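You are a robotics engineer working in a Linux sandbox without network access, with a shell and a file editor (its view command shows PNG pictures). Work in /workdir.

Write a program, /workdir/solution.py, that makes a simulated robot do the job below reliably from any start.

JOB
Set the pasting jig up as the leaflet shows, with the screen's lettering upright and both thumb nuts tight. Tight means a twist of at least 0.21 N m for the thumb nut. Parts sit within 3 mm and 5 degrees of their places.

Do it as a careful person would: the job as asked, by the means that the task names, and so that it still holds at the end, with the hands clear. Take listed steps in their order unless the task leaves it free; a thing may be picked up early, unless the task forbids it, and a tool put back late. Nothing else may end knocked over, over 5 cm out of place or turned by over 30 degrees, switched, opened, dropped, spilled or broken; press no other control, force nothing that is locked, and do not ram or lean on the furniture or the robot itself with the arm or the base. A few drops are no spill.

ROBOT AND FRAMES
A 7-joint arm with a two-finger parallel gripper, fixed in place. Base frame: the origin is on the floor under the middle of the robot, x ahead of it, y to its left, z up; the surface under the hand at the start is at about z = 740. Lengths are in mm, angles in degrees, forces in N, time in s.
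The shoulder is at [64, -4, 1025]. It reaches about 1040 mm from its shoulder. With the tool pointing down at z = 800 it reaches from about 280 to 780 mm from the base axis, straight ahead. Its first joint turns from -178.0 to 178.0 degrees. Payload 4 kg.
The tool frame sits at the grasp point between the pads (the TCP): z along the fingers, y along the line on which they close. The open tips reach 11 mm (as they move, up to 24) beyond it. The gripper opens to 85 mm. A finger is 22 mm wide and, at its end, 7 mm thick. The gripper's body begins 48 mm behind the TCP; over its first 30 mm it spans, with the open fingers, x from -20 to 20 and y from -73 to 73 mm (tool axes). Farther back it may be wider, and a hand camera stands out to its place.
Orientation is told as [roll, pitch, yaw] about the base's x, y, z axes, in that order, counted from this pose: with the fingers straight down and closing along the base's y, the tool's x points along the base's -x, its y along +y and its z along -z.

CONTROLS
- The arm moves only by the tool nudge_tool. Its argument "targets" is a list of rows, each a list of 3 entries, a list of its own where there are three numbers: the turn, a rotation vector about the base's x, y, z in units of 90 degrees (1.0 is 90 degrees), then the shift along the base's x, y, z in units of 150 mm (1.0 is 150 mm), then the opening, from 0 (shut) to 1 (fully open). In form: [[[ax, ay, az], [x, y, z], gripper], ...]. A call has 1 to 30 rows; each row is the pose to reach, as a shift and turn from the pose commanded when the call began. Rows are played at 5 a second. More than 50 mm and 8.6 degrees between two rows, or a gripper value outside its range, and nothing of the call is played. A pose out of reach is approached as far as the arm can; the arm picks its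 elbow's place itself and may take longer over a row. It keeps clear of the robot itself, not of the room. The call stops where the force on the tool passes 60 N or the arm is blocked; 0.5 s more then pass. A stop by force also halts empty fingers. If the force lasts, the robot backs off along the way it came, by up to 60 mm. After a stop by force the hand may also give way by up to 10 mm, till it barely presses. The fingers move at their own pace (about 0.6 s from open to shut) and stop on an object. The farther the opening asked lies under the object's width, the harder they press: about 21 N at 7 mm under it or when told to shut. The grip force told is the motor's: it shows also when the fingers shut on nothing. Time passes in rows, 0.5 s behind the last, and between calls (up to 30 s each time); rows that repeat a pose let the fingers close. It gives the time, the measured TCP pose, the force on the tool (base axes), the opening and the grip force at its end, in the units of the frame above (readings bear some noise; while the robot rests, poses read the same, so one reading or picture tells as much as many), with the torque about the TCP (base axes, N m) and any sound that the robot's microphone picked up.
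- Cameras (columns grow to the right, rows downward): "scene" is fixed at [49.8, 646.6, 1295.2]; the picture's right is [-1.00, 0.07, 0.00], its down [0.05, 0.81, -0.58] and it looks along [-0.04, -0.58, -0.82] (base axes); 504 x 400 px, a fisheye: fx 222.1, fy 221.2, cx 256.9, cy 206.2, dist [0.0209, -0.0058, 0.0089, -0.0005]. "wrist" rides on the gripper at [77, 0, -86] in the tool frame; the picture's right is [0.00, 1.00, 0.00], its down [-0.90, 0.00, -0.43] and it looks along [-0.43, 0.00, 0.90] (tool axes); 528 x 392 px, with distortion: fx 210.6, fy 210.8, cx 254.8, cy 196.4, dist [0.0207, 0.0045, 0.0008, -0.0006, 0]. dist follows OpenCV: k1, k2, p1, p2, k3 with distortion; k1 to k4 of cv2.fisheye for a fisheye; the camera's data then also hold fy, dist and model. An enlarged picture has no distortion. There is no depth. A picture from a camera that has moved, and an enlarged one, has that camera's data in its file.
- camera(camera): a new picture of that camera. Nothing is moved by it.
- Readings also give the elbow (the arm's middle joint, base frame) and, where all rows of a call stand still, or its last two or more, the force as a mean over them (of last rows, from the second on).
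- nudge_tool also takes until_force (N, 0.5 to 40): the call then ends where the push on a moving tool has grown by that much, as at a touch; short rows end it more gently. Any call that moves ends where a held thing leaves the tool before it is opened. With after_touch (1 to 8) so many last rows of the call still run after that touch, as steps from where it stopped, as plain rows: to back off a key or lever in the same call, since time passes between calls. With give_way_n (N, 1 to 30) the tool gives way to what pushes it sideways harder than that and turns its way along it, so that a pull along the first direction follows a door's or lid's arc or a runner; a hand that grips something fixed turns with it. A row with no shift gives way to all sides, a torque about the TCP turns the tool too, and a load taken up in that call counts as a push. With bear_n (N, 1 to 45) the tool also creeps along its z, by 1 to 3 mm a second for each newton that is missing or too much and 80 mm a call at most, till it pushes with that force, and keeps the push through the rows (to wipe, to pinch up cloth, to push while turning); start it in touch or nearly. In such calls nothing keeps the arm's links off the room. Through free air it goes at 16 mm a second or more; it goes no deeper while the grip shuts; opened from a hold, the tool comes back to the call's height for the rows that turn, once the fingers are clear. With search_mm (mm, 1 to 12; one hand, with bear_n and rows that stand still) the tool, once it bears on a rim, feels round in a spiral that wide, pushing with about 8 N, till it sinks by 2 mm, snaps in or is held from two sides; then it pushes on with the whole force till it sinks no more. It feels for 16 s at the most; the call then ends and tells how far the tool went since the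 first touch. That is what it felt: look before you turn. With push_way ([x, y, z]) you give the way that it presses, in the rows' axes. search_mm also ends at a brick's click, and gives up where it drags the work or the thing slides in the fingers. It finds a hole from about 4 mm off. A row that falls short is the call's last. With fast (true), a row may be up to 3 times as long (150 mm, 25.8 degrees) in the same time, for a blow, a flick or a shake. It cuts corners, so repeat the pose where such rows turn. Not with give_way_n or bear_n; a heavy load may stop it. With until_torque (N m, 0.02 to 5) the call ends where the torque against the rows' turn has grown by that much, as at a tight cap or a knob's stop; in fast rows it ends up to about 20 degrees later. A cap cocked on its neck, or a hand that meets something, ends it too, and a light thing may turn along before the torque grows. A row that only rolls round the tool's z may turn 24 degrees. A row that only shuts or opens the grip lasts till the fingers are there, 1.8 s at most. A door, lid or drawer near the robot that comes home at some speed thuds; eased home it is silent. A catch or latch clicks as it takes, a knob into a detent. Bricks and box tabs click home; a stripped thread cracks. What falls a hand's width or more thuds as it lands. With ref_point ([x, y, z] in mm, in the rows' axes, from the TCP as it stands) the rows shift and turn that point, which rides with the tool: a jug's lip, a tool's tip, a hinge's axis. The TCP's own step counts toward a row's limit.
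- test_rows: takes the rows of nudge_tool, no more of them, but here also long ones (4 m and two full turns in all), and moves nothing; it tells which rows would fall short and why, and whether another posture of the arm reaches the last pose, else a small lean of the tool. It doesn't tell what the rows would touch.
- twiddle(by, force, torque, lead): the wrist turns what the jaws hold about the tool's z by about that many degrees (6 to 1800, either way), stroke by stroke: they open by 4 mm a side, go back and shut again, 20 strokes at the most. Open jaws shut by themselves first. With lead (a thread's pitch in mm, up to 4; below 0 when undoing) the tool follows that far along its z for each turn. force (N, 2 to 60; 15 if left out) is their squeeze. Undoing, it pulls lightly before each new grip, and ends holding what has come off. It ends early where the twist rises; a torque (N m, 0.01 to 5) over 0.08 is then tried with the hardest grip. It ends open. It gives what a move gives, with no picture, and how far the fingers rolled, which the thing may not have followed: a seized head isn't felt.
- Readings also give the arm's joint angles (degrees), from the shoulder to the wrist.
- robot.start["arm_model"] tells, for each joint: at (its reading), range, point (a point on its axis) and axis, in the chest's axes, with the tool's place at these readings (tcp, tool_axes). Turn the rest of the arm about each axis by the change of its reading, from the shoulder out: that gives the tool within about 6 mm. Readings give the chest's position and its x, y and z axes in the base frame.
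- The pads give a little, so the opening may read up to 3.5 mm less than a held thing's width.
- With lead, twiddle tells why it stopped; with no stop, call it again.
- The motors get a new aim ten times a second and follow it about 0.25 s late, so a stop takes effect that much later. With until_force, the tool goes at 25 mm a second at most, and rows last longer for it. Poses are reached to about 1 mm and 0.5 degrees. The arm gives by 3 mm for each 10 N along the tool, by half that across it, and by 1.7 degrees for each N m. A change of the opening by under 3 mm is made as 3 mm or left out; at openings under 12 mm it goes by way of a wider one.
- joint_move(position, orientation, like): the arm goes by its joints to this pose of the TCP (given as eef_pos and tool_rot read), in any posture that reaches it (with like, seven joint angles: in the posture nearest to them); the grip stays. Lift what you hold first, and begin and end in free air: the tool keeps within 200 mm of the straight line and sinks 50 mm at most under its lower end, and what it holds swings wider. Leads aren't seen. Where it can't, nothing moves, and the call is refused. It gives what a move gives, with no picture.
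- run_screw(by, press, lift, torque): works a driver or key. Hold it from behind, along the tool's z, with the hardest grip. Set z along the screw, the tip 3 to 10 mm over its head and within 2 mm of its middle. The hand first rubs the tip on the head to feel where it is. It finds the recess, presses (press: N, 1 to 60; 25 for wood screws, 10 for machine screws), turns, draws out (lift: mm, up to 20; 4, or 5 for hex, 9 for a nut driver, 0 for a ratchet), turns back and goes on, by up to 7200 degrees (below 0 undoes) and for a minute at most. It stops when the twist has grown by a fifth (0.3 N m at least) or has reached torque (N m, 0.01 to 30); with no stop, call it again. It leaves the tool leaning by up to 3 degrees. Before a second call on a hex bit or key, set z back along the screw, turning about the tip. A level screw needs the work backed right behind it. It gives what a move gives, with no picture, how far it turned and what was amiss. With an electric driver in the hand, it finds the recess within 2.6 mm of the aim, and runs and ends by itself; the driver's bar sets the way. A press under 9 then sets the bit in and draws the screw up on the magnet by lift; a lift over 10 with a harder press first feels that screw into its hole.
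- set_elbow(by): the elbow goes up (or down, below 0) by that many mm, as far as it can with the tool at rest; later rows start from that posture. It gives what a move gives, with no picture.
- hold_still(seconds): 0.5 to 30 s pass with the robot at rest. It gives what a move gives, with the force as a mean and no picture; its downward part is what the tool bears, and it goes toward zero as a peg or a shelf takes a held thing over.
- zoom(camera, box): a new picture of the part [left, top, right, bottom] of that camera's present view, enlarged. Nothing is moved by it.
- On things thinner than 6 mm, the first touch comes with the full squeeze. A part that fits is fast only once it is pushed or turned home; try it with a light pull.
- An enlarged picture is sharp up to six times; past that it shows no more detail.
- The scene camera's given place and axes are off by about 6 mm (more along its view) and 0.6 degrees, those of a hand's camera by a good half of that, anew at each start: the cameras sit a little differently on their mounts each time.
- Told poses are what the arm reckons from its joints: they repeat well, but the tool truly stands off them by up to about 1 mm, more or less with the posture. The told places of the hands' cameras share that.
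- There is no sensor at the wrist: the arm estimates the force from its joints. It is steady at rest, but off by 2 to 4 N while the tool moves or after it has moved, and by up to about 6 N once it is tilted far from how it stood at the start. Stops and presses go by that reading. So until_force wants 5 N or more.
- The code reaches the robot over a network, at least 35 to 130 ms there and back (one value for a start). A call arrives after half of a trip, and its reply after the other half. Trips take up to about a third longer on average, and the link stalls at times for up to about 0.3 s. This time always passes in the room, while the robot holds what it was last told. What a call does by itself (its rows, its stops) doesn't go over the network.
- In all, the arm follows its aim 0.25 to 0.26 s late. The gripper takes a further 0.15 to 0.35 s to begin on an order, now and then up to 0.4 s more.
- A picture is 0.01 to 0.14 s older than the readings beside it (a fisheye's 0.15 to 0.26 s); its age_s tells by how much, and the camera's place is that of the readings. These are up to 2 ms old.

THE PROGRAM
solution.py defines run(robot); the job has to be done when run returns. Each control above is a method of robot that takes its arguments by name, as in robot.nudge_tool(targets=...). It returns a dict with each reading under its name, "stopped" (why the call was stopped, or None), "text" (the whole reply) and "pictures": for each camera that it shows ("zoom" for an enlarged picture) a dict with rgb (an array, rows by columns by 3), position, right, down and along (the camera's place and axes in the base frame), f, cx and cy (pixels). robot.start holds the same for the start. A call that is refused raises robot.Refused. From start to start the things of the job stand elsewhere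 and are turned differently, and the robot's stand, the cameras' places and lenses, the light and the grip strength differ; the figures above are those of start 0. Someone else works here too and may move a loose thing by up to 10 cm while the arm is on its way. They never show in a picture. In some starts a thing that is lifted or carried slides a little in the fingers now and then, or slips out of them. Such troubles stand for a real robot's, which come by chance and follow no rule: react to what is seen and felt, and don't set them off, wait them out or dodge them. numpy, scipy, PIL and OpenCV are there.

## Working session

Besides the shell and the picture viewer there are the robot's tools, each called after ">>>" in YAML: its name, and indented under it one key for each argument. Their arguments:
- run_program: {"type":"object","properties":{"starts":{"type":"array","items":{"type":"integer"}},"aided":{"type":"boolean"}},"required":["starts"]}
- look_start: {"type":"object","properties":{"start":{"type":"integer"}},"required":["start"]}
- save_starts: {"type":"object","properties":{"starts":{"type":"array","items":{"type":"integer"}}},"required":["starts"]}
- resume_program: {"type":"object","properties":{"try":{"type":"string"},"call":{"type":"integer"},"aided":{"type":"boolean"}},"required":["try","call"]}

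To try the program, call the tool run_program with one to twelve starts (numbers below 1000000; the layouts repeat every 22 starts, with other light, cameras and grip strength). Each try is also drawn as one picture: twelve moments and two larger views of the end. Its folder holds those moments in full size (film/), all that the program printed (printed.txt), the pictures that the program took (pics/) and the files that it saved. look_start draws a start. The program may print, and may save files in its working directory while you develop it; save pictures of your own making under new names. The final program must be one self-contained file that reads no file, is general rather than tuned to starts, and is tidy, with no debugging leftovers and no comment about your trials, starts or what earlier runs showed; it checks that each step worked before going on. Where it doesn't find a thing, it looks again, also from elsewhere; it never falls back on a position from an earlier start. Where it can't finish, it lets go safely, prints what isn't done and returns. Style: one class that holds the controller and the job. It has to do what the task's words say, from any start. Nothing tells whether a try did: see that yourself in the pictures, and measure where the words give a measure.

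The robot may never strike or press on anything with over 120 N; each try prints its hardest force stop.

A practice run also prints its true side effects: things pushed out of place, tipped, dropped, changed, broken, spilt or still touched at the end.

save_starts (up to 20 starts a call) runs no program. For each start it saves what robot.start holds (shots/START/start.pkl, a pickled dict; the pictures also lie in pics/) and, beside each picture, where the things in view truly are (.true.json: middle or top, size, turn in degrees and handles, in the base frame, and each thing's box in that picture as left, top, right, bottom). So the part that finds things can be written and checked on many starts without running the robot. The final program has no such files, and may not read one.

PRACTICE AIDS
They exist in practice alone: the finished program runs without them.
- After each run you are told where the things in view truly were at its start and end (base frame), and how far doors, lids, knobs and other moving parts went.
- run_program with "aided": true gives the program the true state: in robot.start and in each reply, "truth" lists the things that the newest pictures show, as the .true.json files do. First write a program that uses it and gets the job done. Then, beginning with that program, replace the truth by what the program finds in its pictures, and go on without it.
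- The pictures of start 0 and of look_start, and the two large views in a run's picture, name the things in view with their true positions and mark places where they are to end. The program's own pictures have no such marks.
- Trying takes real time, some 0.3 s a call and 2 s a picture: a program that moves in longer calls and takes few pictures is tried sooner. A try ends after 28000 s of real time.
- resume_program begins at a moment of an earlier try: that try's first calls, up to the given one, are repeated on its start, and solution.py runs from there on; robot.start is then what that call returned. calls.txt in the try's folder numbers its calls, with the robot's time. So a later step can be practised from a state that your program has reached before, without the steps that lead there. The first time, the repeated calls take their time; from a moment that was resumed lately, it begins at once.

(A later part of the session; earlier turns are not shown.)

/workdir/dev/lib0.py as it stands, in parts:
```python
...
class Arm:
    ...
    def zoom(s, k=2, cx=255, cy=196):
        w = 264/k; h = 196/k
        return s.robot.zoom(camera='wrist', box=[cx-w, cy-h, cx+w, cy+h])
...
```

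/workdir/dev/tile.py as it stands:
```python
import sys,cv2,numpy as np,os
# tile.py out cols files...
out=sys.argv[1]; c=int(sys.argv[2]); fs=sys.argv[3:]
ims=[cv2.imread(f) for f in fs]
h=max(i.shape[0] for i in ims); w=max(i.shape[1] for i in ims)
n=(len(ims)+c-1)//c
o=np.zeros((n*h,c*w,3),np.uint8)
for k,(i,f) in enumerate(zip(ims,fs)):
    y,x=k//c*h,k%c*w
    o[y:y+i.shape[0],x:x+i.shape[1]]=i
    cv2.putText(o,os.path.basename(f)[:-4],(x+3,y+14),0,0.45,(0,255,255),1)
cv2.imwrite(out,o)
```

>>> run_program:
  starts: [112,113,114,115,116,117,118,119,120,121]
  aided: true

```text
start 112: the program ran to its end; ended at 40 s after 27 calls; force stops 0; side effects: none; picture: runs/018_start112/film.png
truly, at the start (base frame, mm): pasting jig middle [655.0, 195.0, 777.0], turned -90.0 degrees; small chalkboard middle [483.0, 359.0, 750.0], turned 88.0 degrees; framed screen middle [507.0, -61.0, 754.0], turned -179.0 degrees; toe clamp middle [480.0, 116.0, 761.0], turned -122.0 degrees; stop peg middle [590.0, 425.0, 765.0], turned 29.0 degrees; toe clamp middle [671.0, 466.0, 761.0], turned 73.0 degrees; stop peg middle [495.0, 210.0, 765.0], turned 118.0 degrees; orange squeegee middle [684.0, -18.0, 773.0], turned -86.0 degrees; thumb nut middle [749.0, -52.0, 748.0], turned -8.0 degrees; thumb nut middle [610.0, 21.0, 748.0], turned -101.0 degrees; squeegee holder middle [684.0, -18.0, 749.0], turned -86.0 degrees
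truly, at the end (base frame, mm): pasting jig middle [655.0, 195.0, 777.0], turned -90.0 degrees; small chalkboard middle [483.0, 359.0, 750.0], turned 88.0 degrees; framed screen middle [507.0, -61.0, 754.0], turned -179.0 degrees; toe clamp middle [480.0, 116.0, 761.0], turned -122.0 degrees; stop peg middle [590.0, 425.0, 765.0], turned 29.0 degrees; toe clamp middle [671.0, 466.0, 761.0], turned 73.0 degrees; stop peg middle [495.0, 210.0, 765.0], turned 118.0 degrees; orange squeegee middle [684.0, -18.0, 773.0], turned -86.0 degrees; thumb nut middle [749.0, -52.0, 748.0], turned -8.0 degrees; thumb nut middle [610.0, 21.0, 748.0], turned -101.0 degrees; leaflet middle [882.0, 303.0, 873.0], turned -96.0 degrees
19.9 24.6600239276886

start 113: the program ran to its end; ended at 39 s after 26 calls; force stops 0; side effects: none; picture: runs/018_start113/film.png
truly, at the start (base frame, mm): pasting jig middle [596.0, 228.0, 777.0], turned 138.0 degrees; small chalkboard middle [381.0, 143.0, 750.0], turned -34.0 degrees; framed screen middle [578.0, -11.0, 754.0], turned -41.0 degrees; toe clamp middle [409.0, 294.0, 761.0], turned -138.0 degrees; stop peg middle [346.0, 345.0, 765.0], turned 69.0 degrees; toe clamp middle [463.0, 37.0, 761.0], turned 0.0 degrees; stop peg middle [493.0, 444.0, 765.0], turned -80.0 degrees; orange squeegee middle [812.0, 43.0, 773.0], turned -44.0 degrees; thumb nut middle [794.0, -31.0, 748.0], turned 111.0 degrees; spacer strip middle [159.0, 640.0, 756.0], turned -45.0 degrees; spacer strip middle [187.0, 668.0, 756.0], turned -45.0 degrees; spacer strip middle [214.0, 695.0, 756.0], turned -45.0 degrees; strip rest middle [214.0, 695.0, 746.0], turned -45.0 degrees; spacer strip middle [242.0, 723.0, 756.0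], turned -45.0 degrees; spacer strip middle [269.0, 750.0, 756.0], turned -45.0 degrees; white star middle [371.0, 753.0, 773.0], turned -45.0 degrees
truly, at the end (base frame, mm): pasting jig middle [596.0, 228.0, 777.0], turned 138.0 degrees; small chalkboard middle [381.0, 143.0, 750.0], turned -34.0 degrees; framed screen middle [578.0, -11.0, 754.0], turned -41.0 degrees; toe clamp middle [409.0, 294.0, 761.0], turned -138.0 degrees; stop peg middle [346.0, 345.0, 765.0], turned 69.0 degrees; toe clamp middle [463.0, 37.0, 761.0], turned 0.0 degrees; stop peg middle [493.0, 444.0, 765.0], turned -80.0 degrees; orange squeegee middle [812.0, 43.0, 773.0], turned -44.0 degrees; thumb nut middle [661.0, -94.0, 748.0], turned 43.0 degrees; thumb nut middle [794.0, -31.0, 748.0], turned 111.0 degrees; leaflet middle [730.0, 425.0, 873.0], turned -36.0 degrees
25.0 24.888851642608643

start 114: the program ran to its end; ended at 40 s after 27 calls; force stops 0; side effects: none; picture: runs/018_start114/film.png
truly, at the start (base frame, mm): pasting jig middle [455.0, 505.0, 777.0], turned 0.0 degrees; small chalkboard middle [341.0, 332.0, 750.0], turned -1.0 degrees; framed screen middle [679.0, 321.0, 754.0], turned 13.0 degrees; toe clamp middle [147.0, 452.0, 761.0], turned -137.0 degrees; stop peg middle [254.0, 444.0, 765.0], turned -156.0 degrees; toe clamp middle [207.0, 337.0, 761.0], turned 148.0 degrees; stop peg middle [112.0, 545.0, 765.0], turned -128.0 degrees; orange squeegee middle [678.0, 479.0, 773.0], turned -1.0 degrees; thumb nut middle [524.0, 390.0, 748.0], turned -166.0 degrees; thumb nut middle [745.0, 614.0, 748.0], turned 164.0 degrees
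truly, at the end (base frame, mm): pasting jig middle [455.0, 505.0, 777.0], turned 0.0 degrees; small chalkboard middle [341.0, 332.0, 750.0], turned -1.0 degrees; framed screen middle [679.0, 321.0, 754.0], turned 13.0 degrees; toe clamp middle [147.0, 452.0, 761.0], turned -137.0 degrees; stop peg middle [254.0, 444.0, 765.0], turned -156.0 degrees; toe clamp middle [207.0, 337.0, 761.0], turned 148.0 degrees; stop peg middle [112.0, 545.0, 765.0], turned -128.0 degrees; orange squeegee middle [678.0, 479.0, 773.0], turned -1.0 degrees; thumb nut middle [524.0, 390.0, 748.0], turned -166.0 degrees; thumb nut middle [745.0, 614.0, 748.0], turned 164.0 degrees; leaflet middle [460.0, 759.0, 873.0], turned -7.0 degrees
18.3 24.934468746185303

start 115: the program ran to its end; ended at 35 s after 26 calls; force stops 0; side effects: none; picture: runs/018_start115/film.png
truly, at the start (base frame, mm): pasting jig middle [355.0, 605.0, 777.0], turned 0.0 degrees; small chalkboard middle [234.0, 421.0, 750.0], turned 2.0 degrees; framed screen middle [423.0, 415.0, 754.0], turned -22.0 degrees; toe clamp middle [23.0, 692.0, 761.0], turned 78.0 degrees; stop peg middle [145.0, 524.0, 765.0], turned 107.0 degrees; toe clamp middle [97.0, 437.0, 761.0], turned -135.0 degrees; stop peg middle [107.0, 590.0, 765.0], turned -28.0 degrees; orange squeegee middle [606.0, 614.0, 773.0], turned 20.0 degrees; thumb nut middle [606.0, 398.0, 748.0], turned -79.0 degrees; thumb nut middle [567.0, 518.0, 748.0], turned -8.0 degrees
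truly, at the end (base frame, mm): pasting jig middle [355.0, 605.0, 777.0], turned 0.0 degrees; small chalkboard middle [234.0, 421.0, 750.0], turned 2.0 degrees; framed screen middle [423.0, 415.0, 754.0], turned -22.0 degrees; toe clamp middle [23.0, 692.0, 761.0], turned 78.0 degrees; stop peg middle [145.0, 524.0, 765.0], turned 107.0 degrees; toe clamp middle [97.0, 437.0, 761.0], turned -135.0 degrees; stop peg middle [107.0, 590.0, 765.0], turned -28.0 degrees; orange squeegee middle [606.0, 614.0, 773.0], turned 20.0 degrees; thumb nut middle [606.0, 398.0, 748.0], turned -79.0 degrees; thumb nut middle [567.0, 518.0, 748.0], turned -8.0 degrees; leaflet middle [278.0, 888.0, 873.0], turned 4.0 degrees
16.1 23.364153146743774

start 116: the program ran to its end; ended at 40 s after 26 calls; force stops 0; side effects: none; picture: runs/018_start116/film.png
truly, at the start (base frame, mm): pasting jig middle [405.0, 605.0, 777.0], turned 0.0 degrees; small chalkboard middle [290.0, 431.0, 750.0], turned -2.0 degrees; framed screen middle [590.0, 429.0, 754.0], turned 92.0 degrees; toe clamp middle [71.0, 567.0, 761.0], turned -91.0 degrees; toe clamp middle [221.0, 561.0, 761.0], turned -44.0 degrees; stop peg middle [234.0, 631.0, 765.0], turned -134.0 degrees; orange squeegee middle [649.0, 685.0, 773.0], turned 0.0 degrees; thumb nut middle [689.0, 564.0, 748.0], turned 16.0 degrees; thumb nut middle [443.0, 419.0, 748.0], turned -162.0 degrees
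truly, at the end (base frame, mm): pasting jig middle [405.0, 605.0, 777.0], turned 0.0 degrees; small chalkboard middle [290.0, 431.0, 750.0], turned -2.0 degrees; framed screen middle [590.0, 429.0, 754.0], turned 92.0 degrees; toe clamp middle [71.0, 567.0, 761.0], turned -91.0 degrees; stop peg middle [151.0, 593.0, 765.0], turned -46.0 degrees; toe clamp middle [221.0, 561.0, 761.0], turned -44.0 degrees; stop peg middle [234.0, 631.0, 765.0], turned -134.0 degrees; orange squeegee middle [649.0, 685.0, 773.0], turned 0.0 degrees; thumb nut middle [689.0, 564.0, 748.0], turned 16.0 degrees; thumb nut middle [443.0, 419.0, 748.0], turned -162.0 degrees; leaflet middle [388.0, 849.0, 873.0], turned 6.0 degrees
33.8 24.490939140319824

start 117: the program ran to its end; ended at 39 s after 26 calls; force stops 0; side effects: none; picture: runs/018_start117/film.png
truly, at the start (base frame, mm): pasting jig middle [355.0, 555.0, 777.0], turned 0.0 degrees; small chalkboard middle [211.0, 391.0, 750.0], turned -1.0 degrees; framed screen middle [567.0, 359.0, 754.0], turned -164.0 degrees; toe clamp middle [427.0, 399.0, 761.0], turned 3.0 degrees; stop peg middle [57.0, 585.0, 765.0], turned -168.0 degrees; toe clamp middle [24.0, 508.0, 761.0], turned 80.0 degrees; stop peg middle [171.0, 596.0, 765.0], turned -162.0 degrees; orange squeegee middle [600.0, 629.0, 773.0], turned 32.0 degrees; thumb nut middle [343.0, 334.0, 748.0], turned -147.0 degrees; thumb nut middle [597.0, 525.0, 748.0], turned -73.0 degrees; leaflet middle [278.0, 774.0, 873.0], turned -2.0 degrees; spacer strip middle [-290.0, 565.0, 756.0], turned 0.0 degrees
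truly, at the end (base frame, mm): pasting jig middle [355.0, 555.0, 777.0], turned 0.0 degrees; small chalkboard middle [211.0, 391.0, 750.0], turned -1.0 degrees; framed screen middle [567.0, 359.0, 754.0], turned -164.0 degrees; toe clamp middle [427.0, 399.0, 761.0], turned 3.0 degrees; stop peg middle [57.0, 585.0, 765.0], turned -168.0 degrees; toe clamp middle [24.0, 508.0, 761.0], turned 80.0 degrees; stop peg middle [171.0, 596.0, 765.0], turned -162.0 degrees; orange squeegee middle [600.0, 629.0, 773.0], turned 32.0 degrees; thumb nut middle [343.0, 334.0, 748.0], turned -147.0 degrees; thumb nut middle [597.0, 525.0, 748.0], turned -73.0 degrees; leaflet middle [278.0, 774.0, 873.0], turned -2.0 degrees
34.7 25.103899240493774

start 118: the program ran to its end; ended at 42 s after 27 calls; force stops 0; side effects: none; picture: runs/018_start118/film.png
truly, at the start (base frame, mm): pasting jig middle [305.0, 605.0, 777.0], turned 0.0 degrees; small chalkboard middle [119.0, 410.0, 750.0], turned -175.0 degrees; framed screen middle [387.0, 411.0, 754.0], turned -138.0 degrees; toe clamp middle [-7.0, 658.0, 761.0], turned -90.0 degrees; stop peg middle [114.0, 567.0, 765.0], turned 8.0 degrees; toe clamp middle [71.0, 676.0, 761.0], turned -14.0 degrees; stop peg middle [138.0, 661.0, 765.0], turned -18.0 degrees; orange squeegee middle [516.0, 593.0, 773.0], turned 14.0 degrees; thumb nut middle [562.0, 410.0, 748.0], turned 87.0 degrees; thumb nut middle [525.0, 514.0, 748.0], turned -174.0 degrees
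truly, at the end (base frame, mm): pasting jig middle [305.0, 605.0, 777.0], turned 0.0 degrees; small chalkboard middle [119.0, 410.0, 750.0], turned -175.0 degrees; framed screen middle [387.0, 411.0, 754.0], turned -138.0 degrees; toe clamp middle [-7.0, 658.0, 761.0], turned -90.0 degrees; stop peg middle [114.0, 567.0, 765.0], turned 8.0 degrees; toe clamp middle [71.0, 676.0, 761.0], turned -14.0 degrees; stop peg middle [138.0, 661.0, 765.0], turned -18.0 degrees; orange squeegee middle [516.0, 593.0, 773.0], turned 14.0 degrees; thumb nut middle [562.0, 410.0, 748.0], turned 87.0 degrees; thumb nut middle [525.0, 514.0, 748.0], turned -174.0 degrees; leaflet middle [321.0, 888.0, 873.0], turned 5.0 degrees
30.5 24.432737827301025

start 119: the program ran to its end; ended at 37 s after 26 calls; force stops 0; side effects: none; picture: runs/018_start119/film.png
truly, at the start (base frame, mm): pasting jig middle [367.0, 523.0, 777.0], turned -178.0 degrees; small chalkboard middle [352.0, 308.0, 750.0], turned -15.0 degrees; framed screen middle [578.0, 344.0, 754.0], turned -96.0 degrees; toe clamp middle [174.0, 375.0, 761.0], turned -55.0 degrees; stop peg middle [57.0, 554.0, 765.0], turned -87.0 degrees; toe clamp middle [146.0, 471.0, 761.0], turned 109.0 degrees; stop peg middle [162.0, 567.0, 765.0], turned 91.0 degrees; orange squeegee middle [653.0, 579.0, 773.0], turned -19.0 degrees; thumb nut middle [688.0, 280.0, 748.0], turned 151.0 degrees; thumb nut middle [586.0, 492.0, 748.0], turned -76.0 degrees
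truly, at the end (base frame, mm): pasting jig middle [367.0, 523.0, 777.0], turned -178.0 degrees; small chalkboard middle [352.0, 308.0, 750.0], turned -15.0 degrees; framed screen middle [578.0, 344.0, 754.0], turned -96.0 degrees; toe clamp middle [174.0, 375.0, 761.0], turned -55.0 degrees; stop peg middle [57.0, 554.0, 765.0], turned -87.0 degrees; toe clamp middle [146.0, 471.0, 761.0], turned 109.0 degrees; stop peg middle [162.0, 567.0, 765.0], turned 91.0 degrees; orange squeegee middle [653.0, 579.0, 773.0], turned -19.0 degrees; thumb nut middle [688.0, 280.0, 748.0], turned 151.0 degrees; thumb nut middle [586.0, 492.0, 748.0], turned -76.0 degrees; leaflet middle [387.0, 768.0, 873.0], turned -10.0 degrees
24.1 23.287742614746094

start 120: the program ran to its end; ended at 37 s after 26 calls; force stops 0; side effects: none; picture: runs/018_start120/film.png
truly, at the start (base frame, mm): pasting jig middle [355.0, 555.0, 777.0], turned 0.0 degrees; small chalkboard middle [220.0, 368.0, 750.0], turned 8.0 degrees; framed screen middle [448.0, 373.0, 754.0], turned -157.0 degrees; toe clamp middle [13.0, 704.0, 761.0], turned 1.0 degrees; stop peg middle [194.0, 603.0, 765.0], turned 142.0 degrees; toe clamp middle [86.0, 570.0, 761.0], turned 76.0 degrees; stop peg middle [29.0, 527.0, 765.0], turned 138.0 degrees; orange squeegee middle [555.0, 517.0, 773.0], turned 0.0 degrees; thumb nut middle [634.0, 574.0, 748.0], turned -51.0 degrees; thumb nut middle [589.0, 426.0, 748.0], turned -42.0 degrees
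truly, at the end (base frame, mm): pasting jig middle [355.0, 555.0, 777.0], turned 0.0 degrees; small chalkboard middle [220.0, 368.0, 750.0], turned 8.0 degrees; framed screen middle [448.0, 373.0, 754.0], turned -157.0 degrees; toe clamp middle [13.0, 704.0, 761.0], turned 1.0 degrees; stop peg middle [194.0, 603.0, 765.0], turned 142.0 degrees; toe clamp middle [86.0, 570.0, 761.0], turned 76.0 degrees; stop peg middle [29.0, 527.0, 765.0], turned 138.0 degrees; orange squeegee middle [555.0, 517.0, 773.0], turned 0.0 degrees; thumb nut middle [634.0, 574.0, 748.0], turned -51.0 degrees; thumb nut middle [589.0, 426.0, 748.0], turned -42.0 degrees; leaflet middle [415.0, 820.0, 873.0], turned -10.0 degrees
27.2 23.080414056777954

start 121: the program ran to its end; ended at 35 s after 26 calls; force stops 0; side effects: none; picture: runs/018_start121/film.png
truly, at the start (base frame, mm): pasting jig middle [405.0, 505.0, 777.0], turned 0.0 degrees; small chalkboard middle [280.0, 324.0, 750.0], turned 3.0 degrees; framed screen middle [579.0, 327.0, 754.0], turned -7.0 degrees; toe clamp middle [114.0, 335.0, 761.0], turned -112.0 degrees; stop peg middle [240.0, 506.0, 765.0], turned 129.0 degrees; toe clamp middle [335.0, 629.0, 761.0], turned -160.0 degrees; stop peg middle [180.0, 716.0, 765.0], turned -11.0 degrees; orange squeegee middle [620.0, 520.0, 773.0], turned 11.0 degrees; thumb nut middle [599.0, 445.0, 748.0], turned 153.0 degrees; thumb nut middle [457.0, 287.0, 748.0], turned -21.0 degrees
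truly, at the end (base frame, mm): pasting jig middle [405.0, 505.0, 777.0], turned 0.0 degrees; small chalkboard middle [280.0, 324.0, 750.0], turned 3.0 degrees; framed screen middle [579.0, 327.0, 754.0], turned -7.0 degrees; toe clamp middle [114.0, 335.0, 761.0], turned -112.0 degrees; stop peg middle [240.0, 506.0, 765.0], turned 129.0 degrees; toe clamp middle [335.0, 629.0, 761.0], turned -160.0 degrees; stop peg middle [180.0, 716.0, 765.0], turned -11.0 degrees; orange squeegee middle [620.0, 520.0, 773.0], turned 11.0 degrees; thumb nut middle [599.0, 445.0, 748.0], turned 153.0 degrees; thumb nut middle [457.0, 287.0, 748.0], turned -21.0 degrees
31.0 22.99514865875244
```

```bash
cd /workdir && python - <<'EOF'
import glob,cv2,numpy as np
ims=[]
for d in sorted(glob.glob('runs/01[678]_start1*')):
    f=sorted(glob.glob(d+'/pics/*zoom.png'))
    im=cv2.resize(cv2.imread(f[-1]),(396,294),interpolation=cv2.INTER_AREA); cv2.putText(im,d[-3:],(3,14),0,.5,(0,255,255)); ims.append(im)
ims+= [ims[0]*0]*3
cv2.imwrite('view/t.png',np.vstack([np.hstack(ims[i:i+5]) for i in range(0,25,5)]))
EOF
```

```text
(no output)
```

View /workdir/view/t.png

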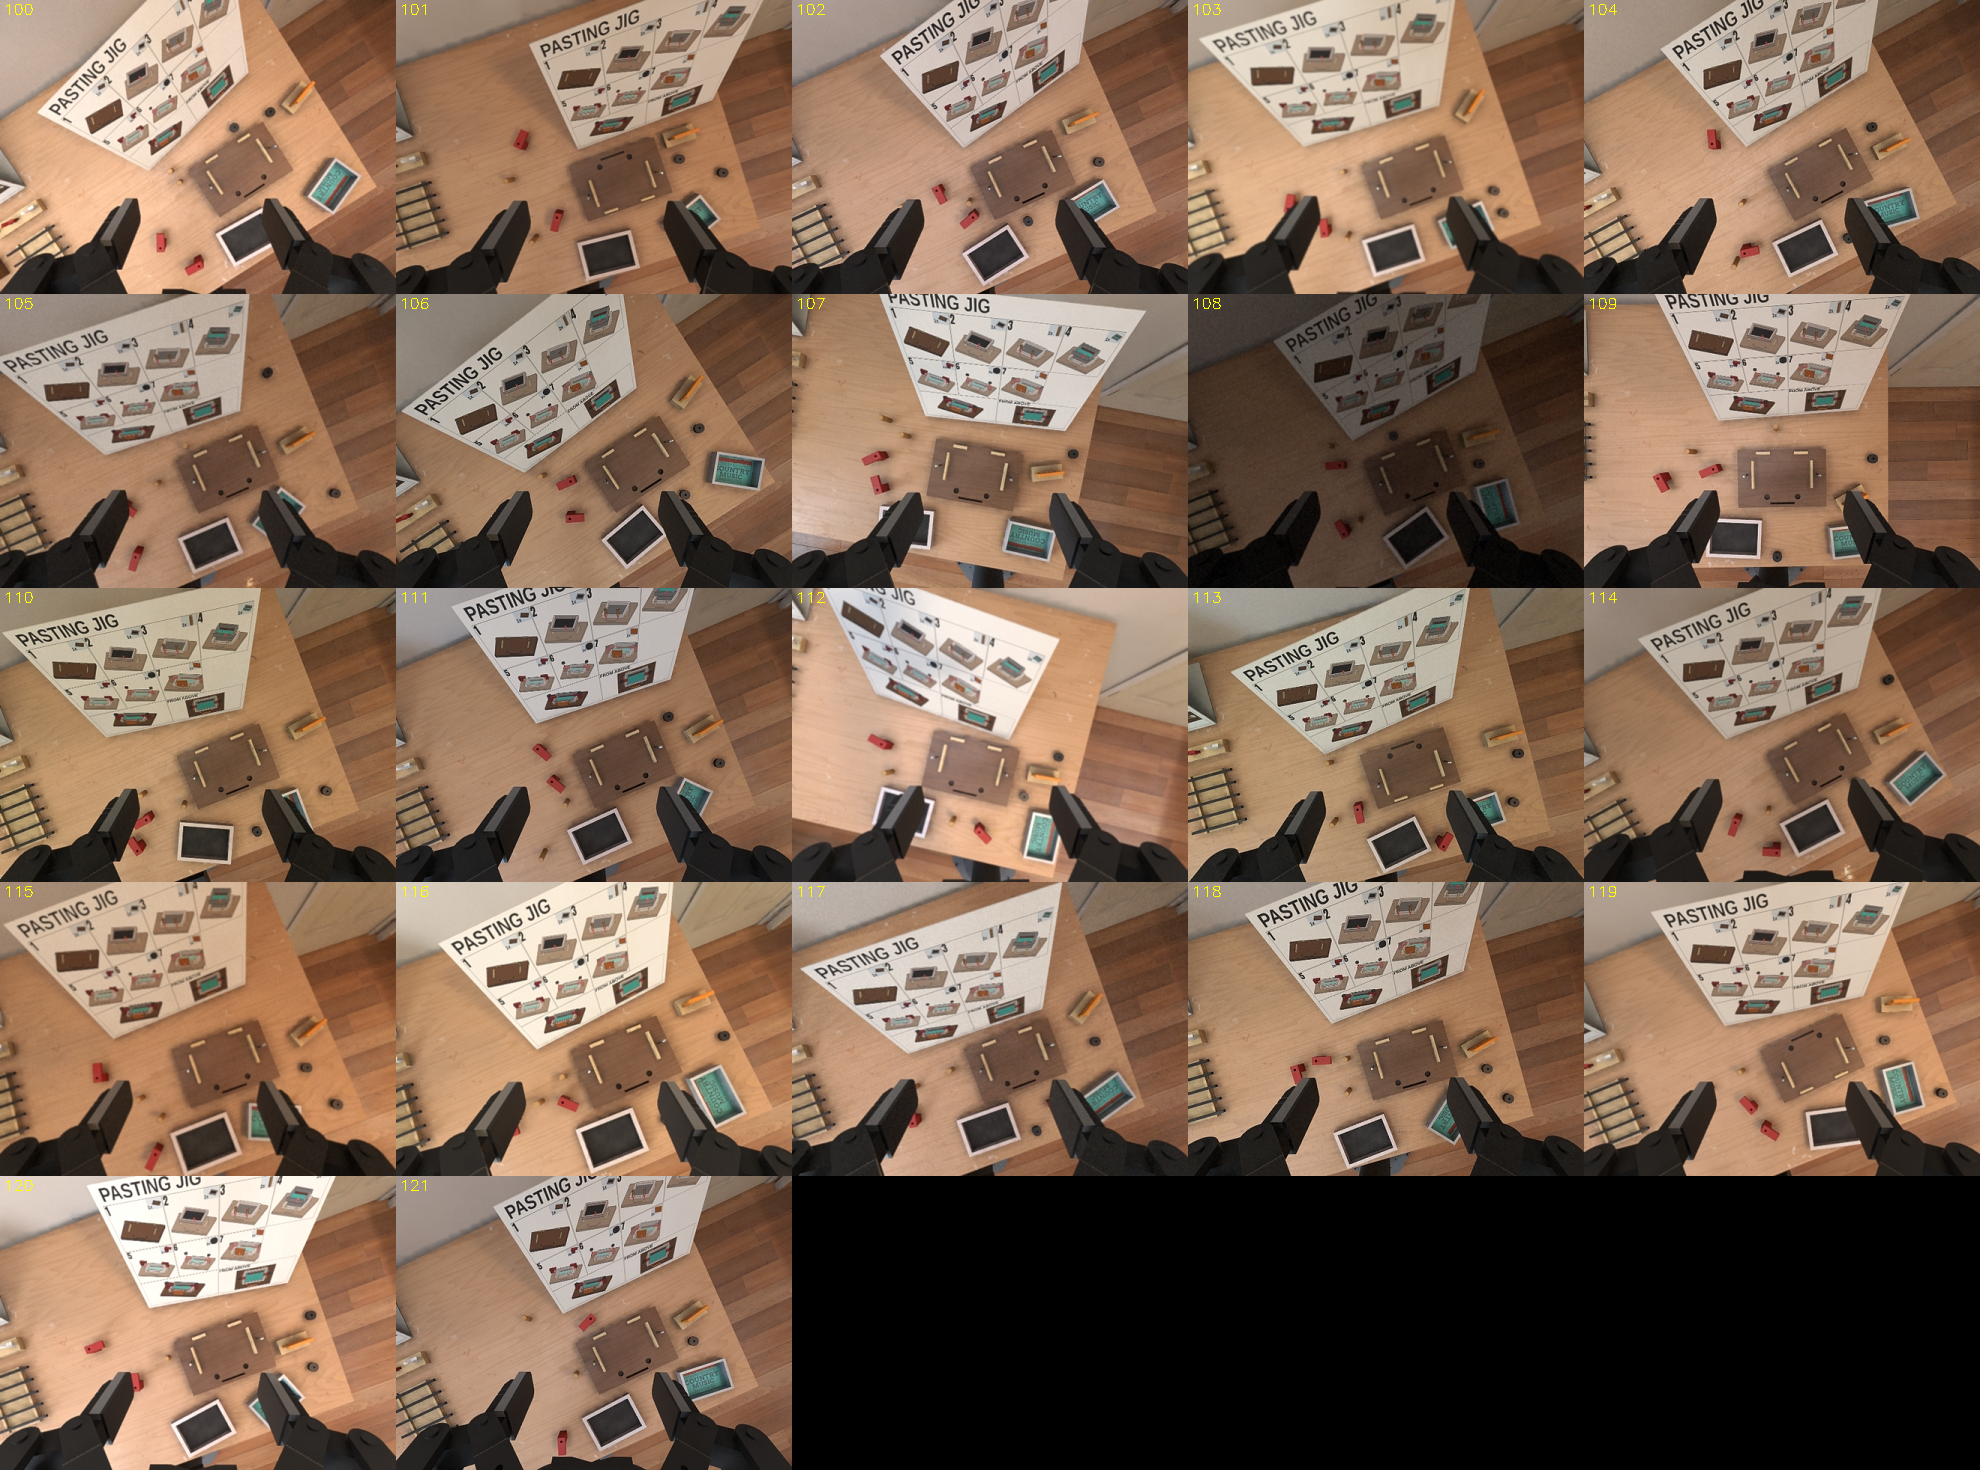

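```bash
cd /workdir && python - <<'EOF'
import cv2,glob,numpy as np
fs=sorted(glob.glob('runs/006_start2/pics/*zoom*.png')); print(len(fs))
EOF
python dev/tile.py view/t.png 4 $(ls runs/006_start2/pics/*zoom*.png | head -12) runs/018_start117/pics/*zoom.png 2>/dev/null; python dev/tile.py view/t.png 4 $(ls runs/006_start2/pics/*zoom*.png | head -12)
```

```text
18
```

View /workdir/view/t.png

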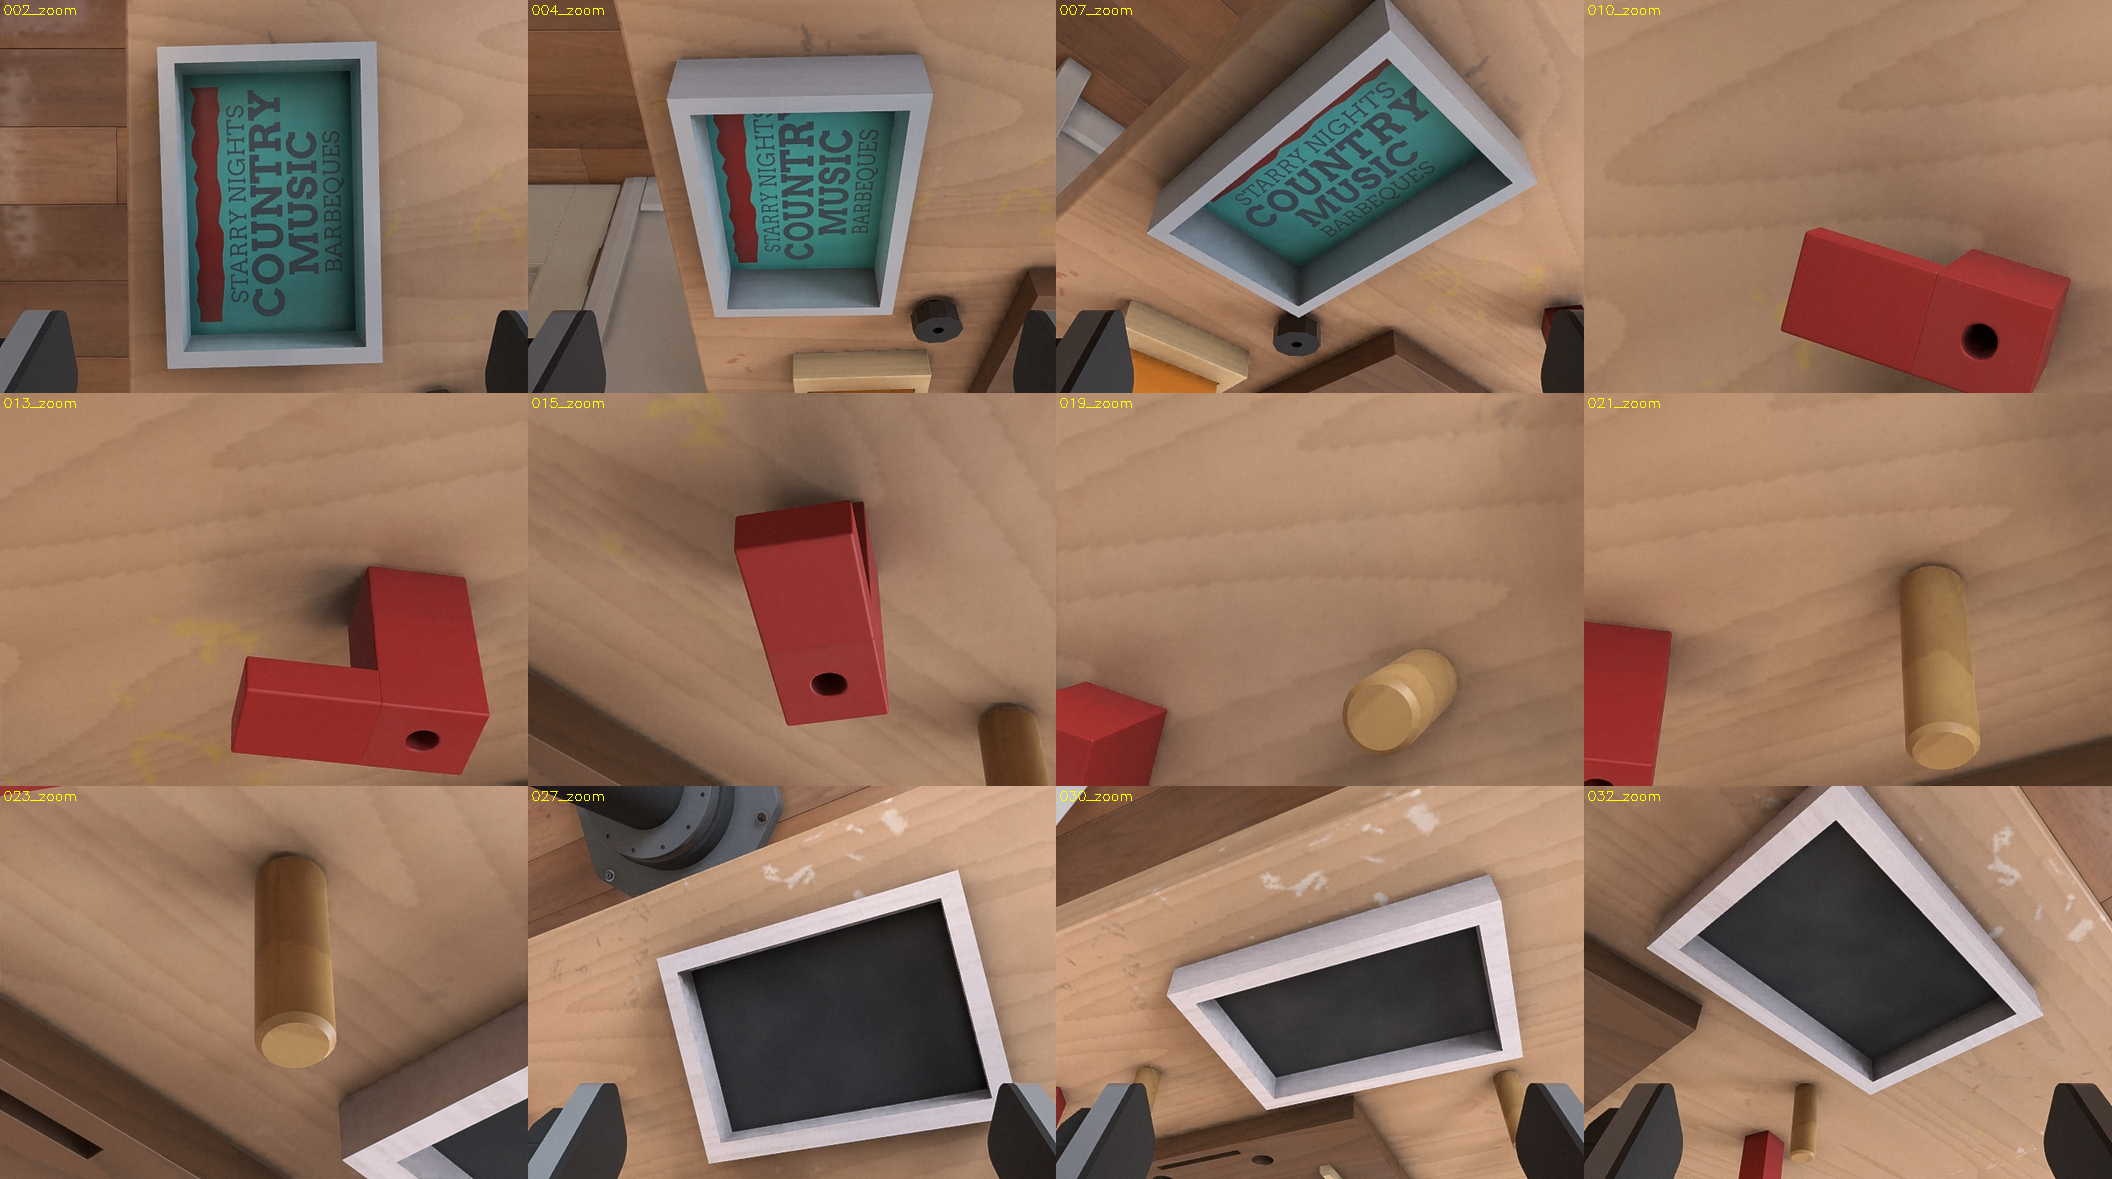

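```bash
cd /workdir && python dev/tile.py view/t.png 4 $(ls runs/006_start2/pics/*zoom*.png | tail -6) $(ls runs/005_start2/pics/*zoom*.png | head -2)
```

```text
(no output)
```

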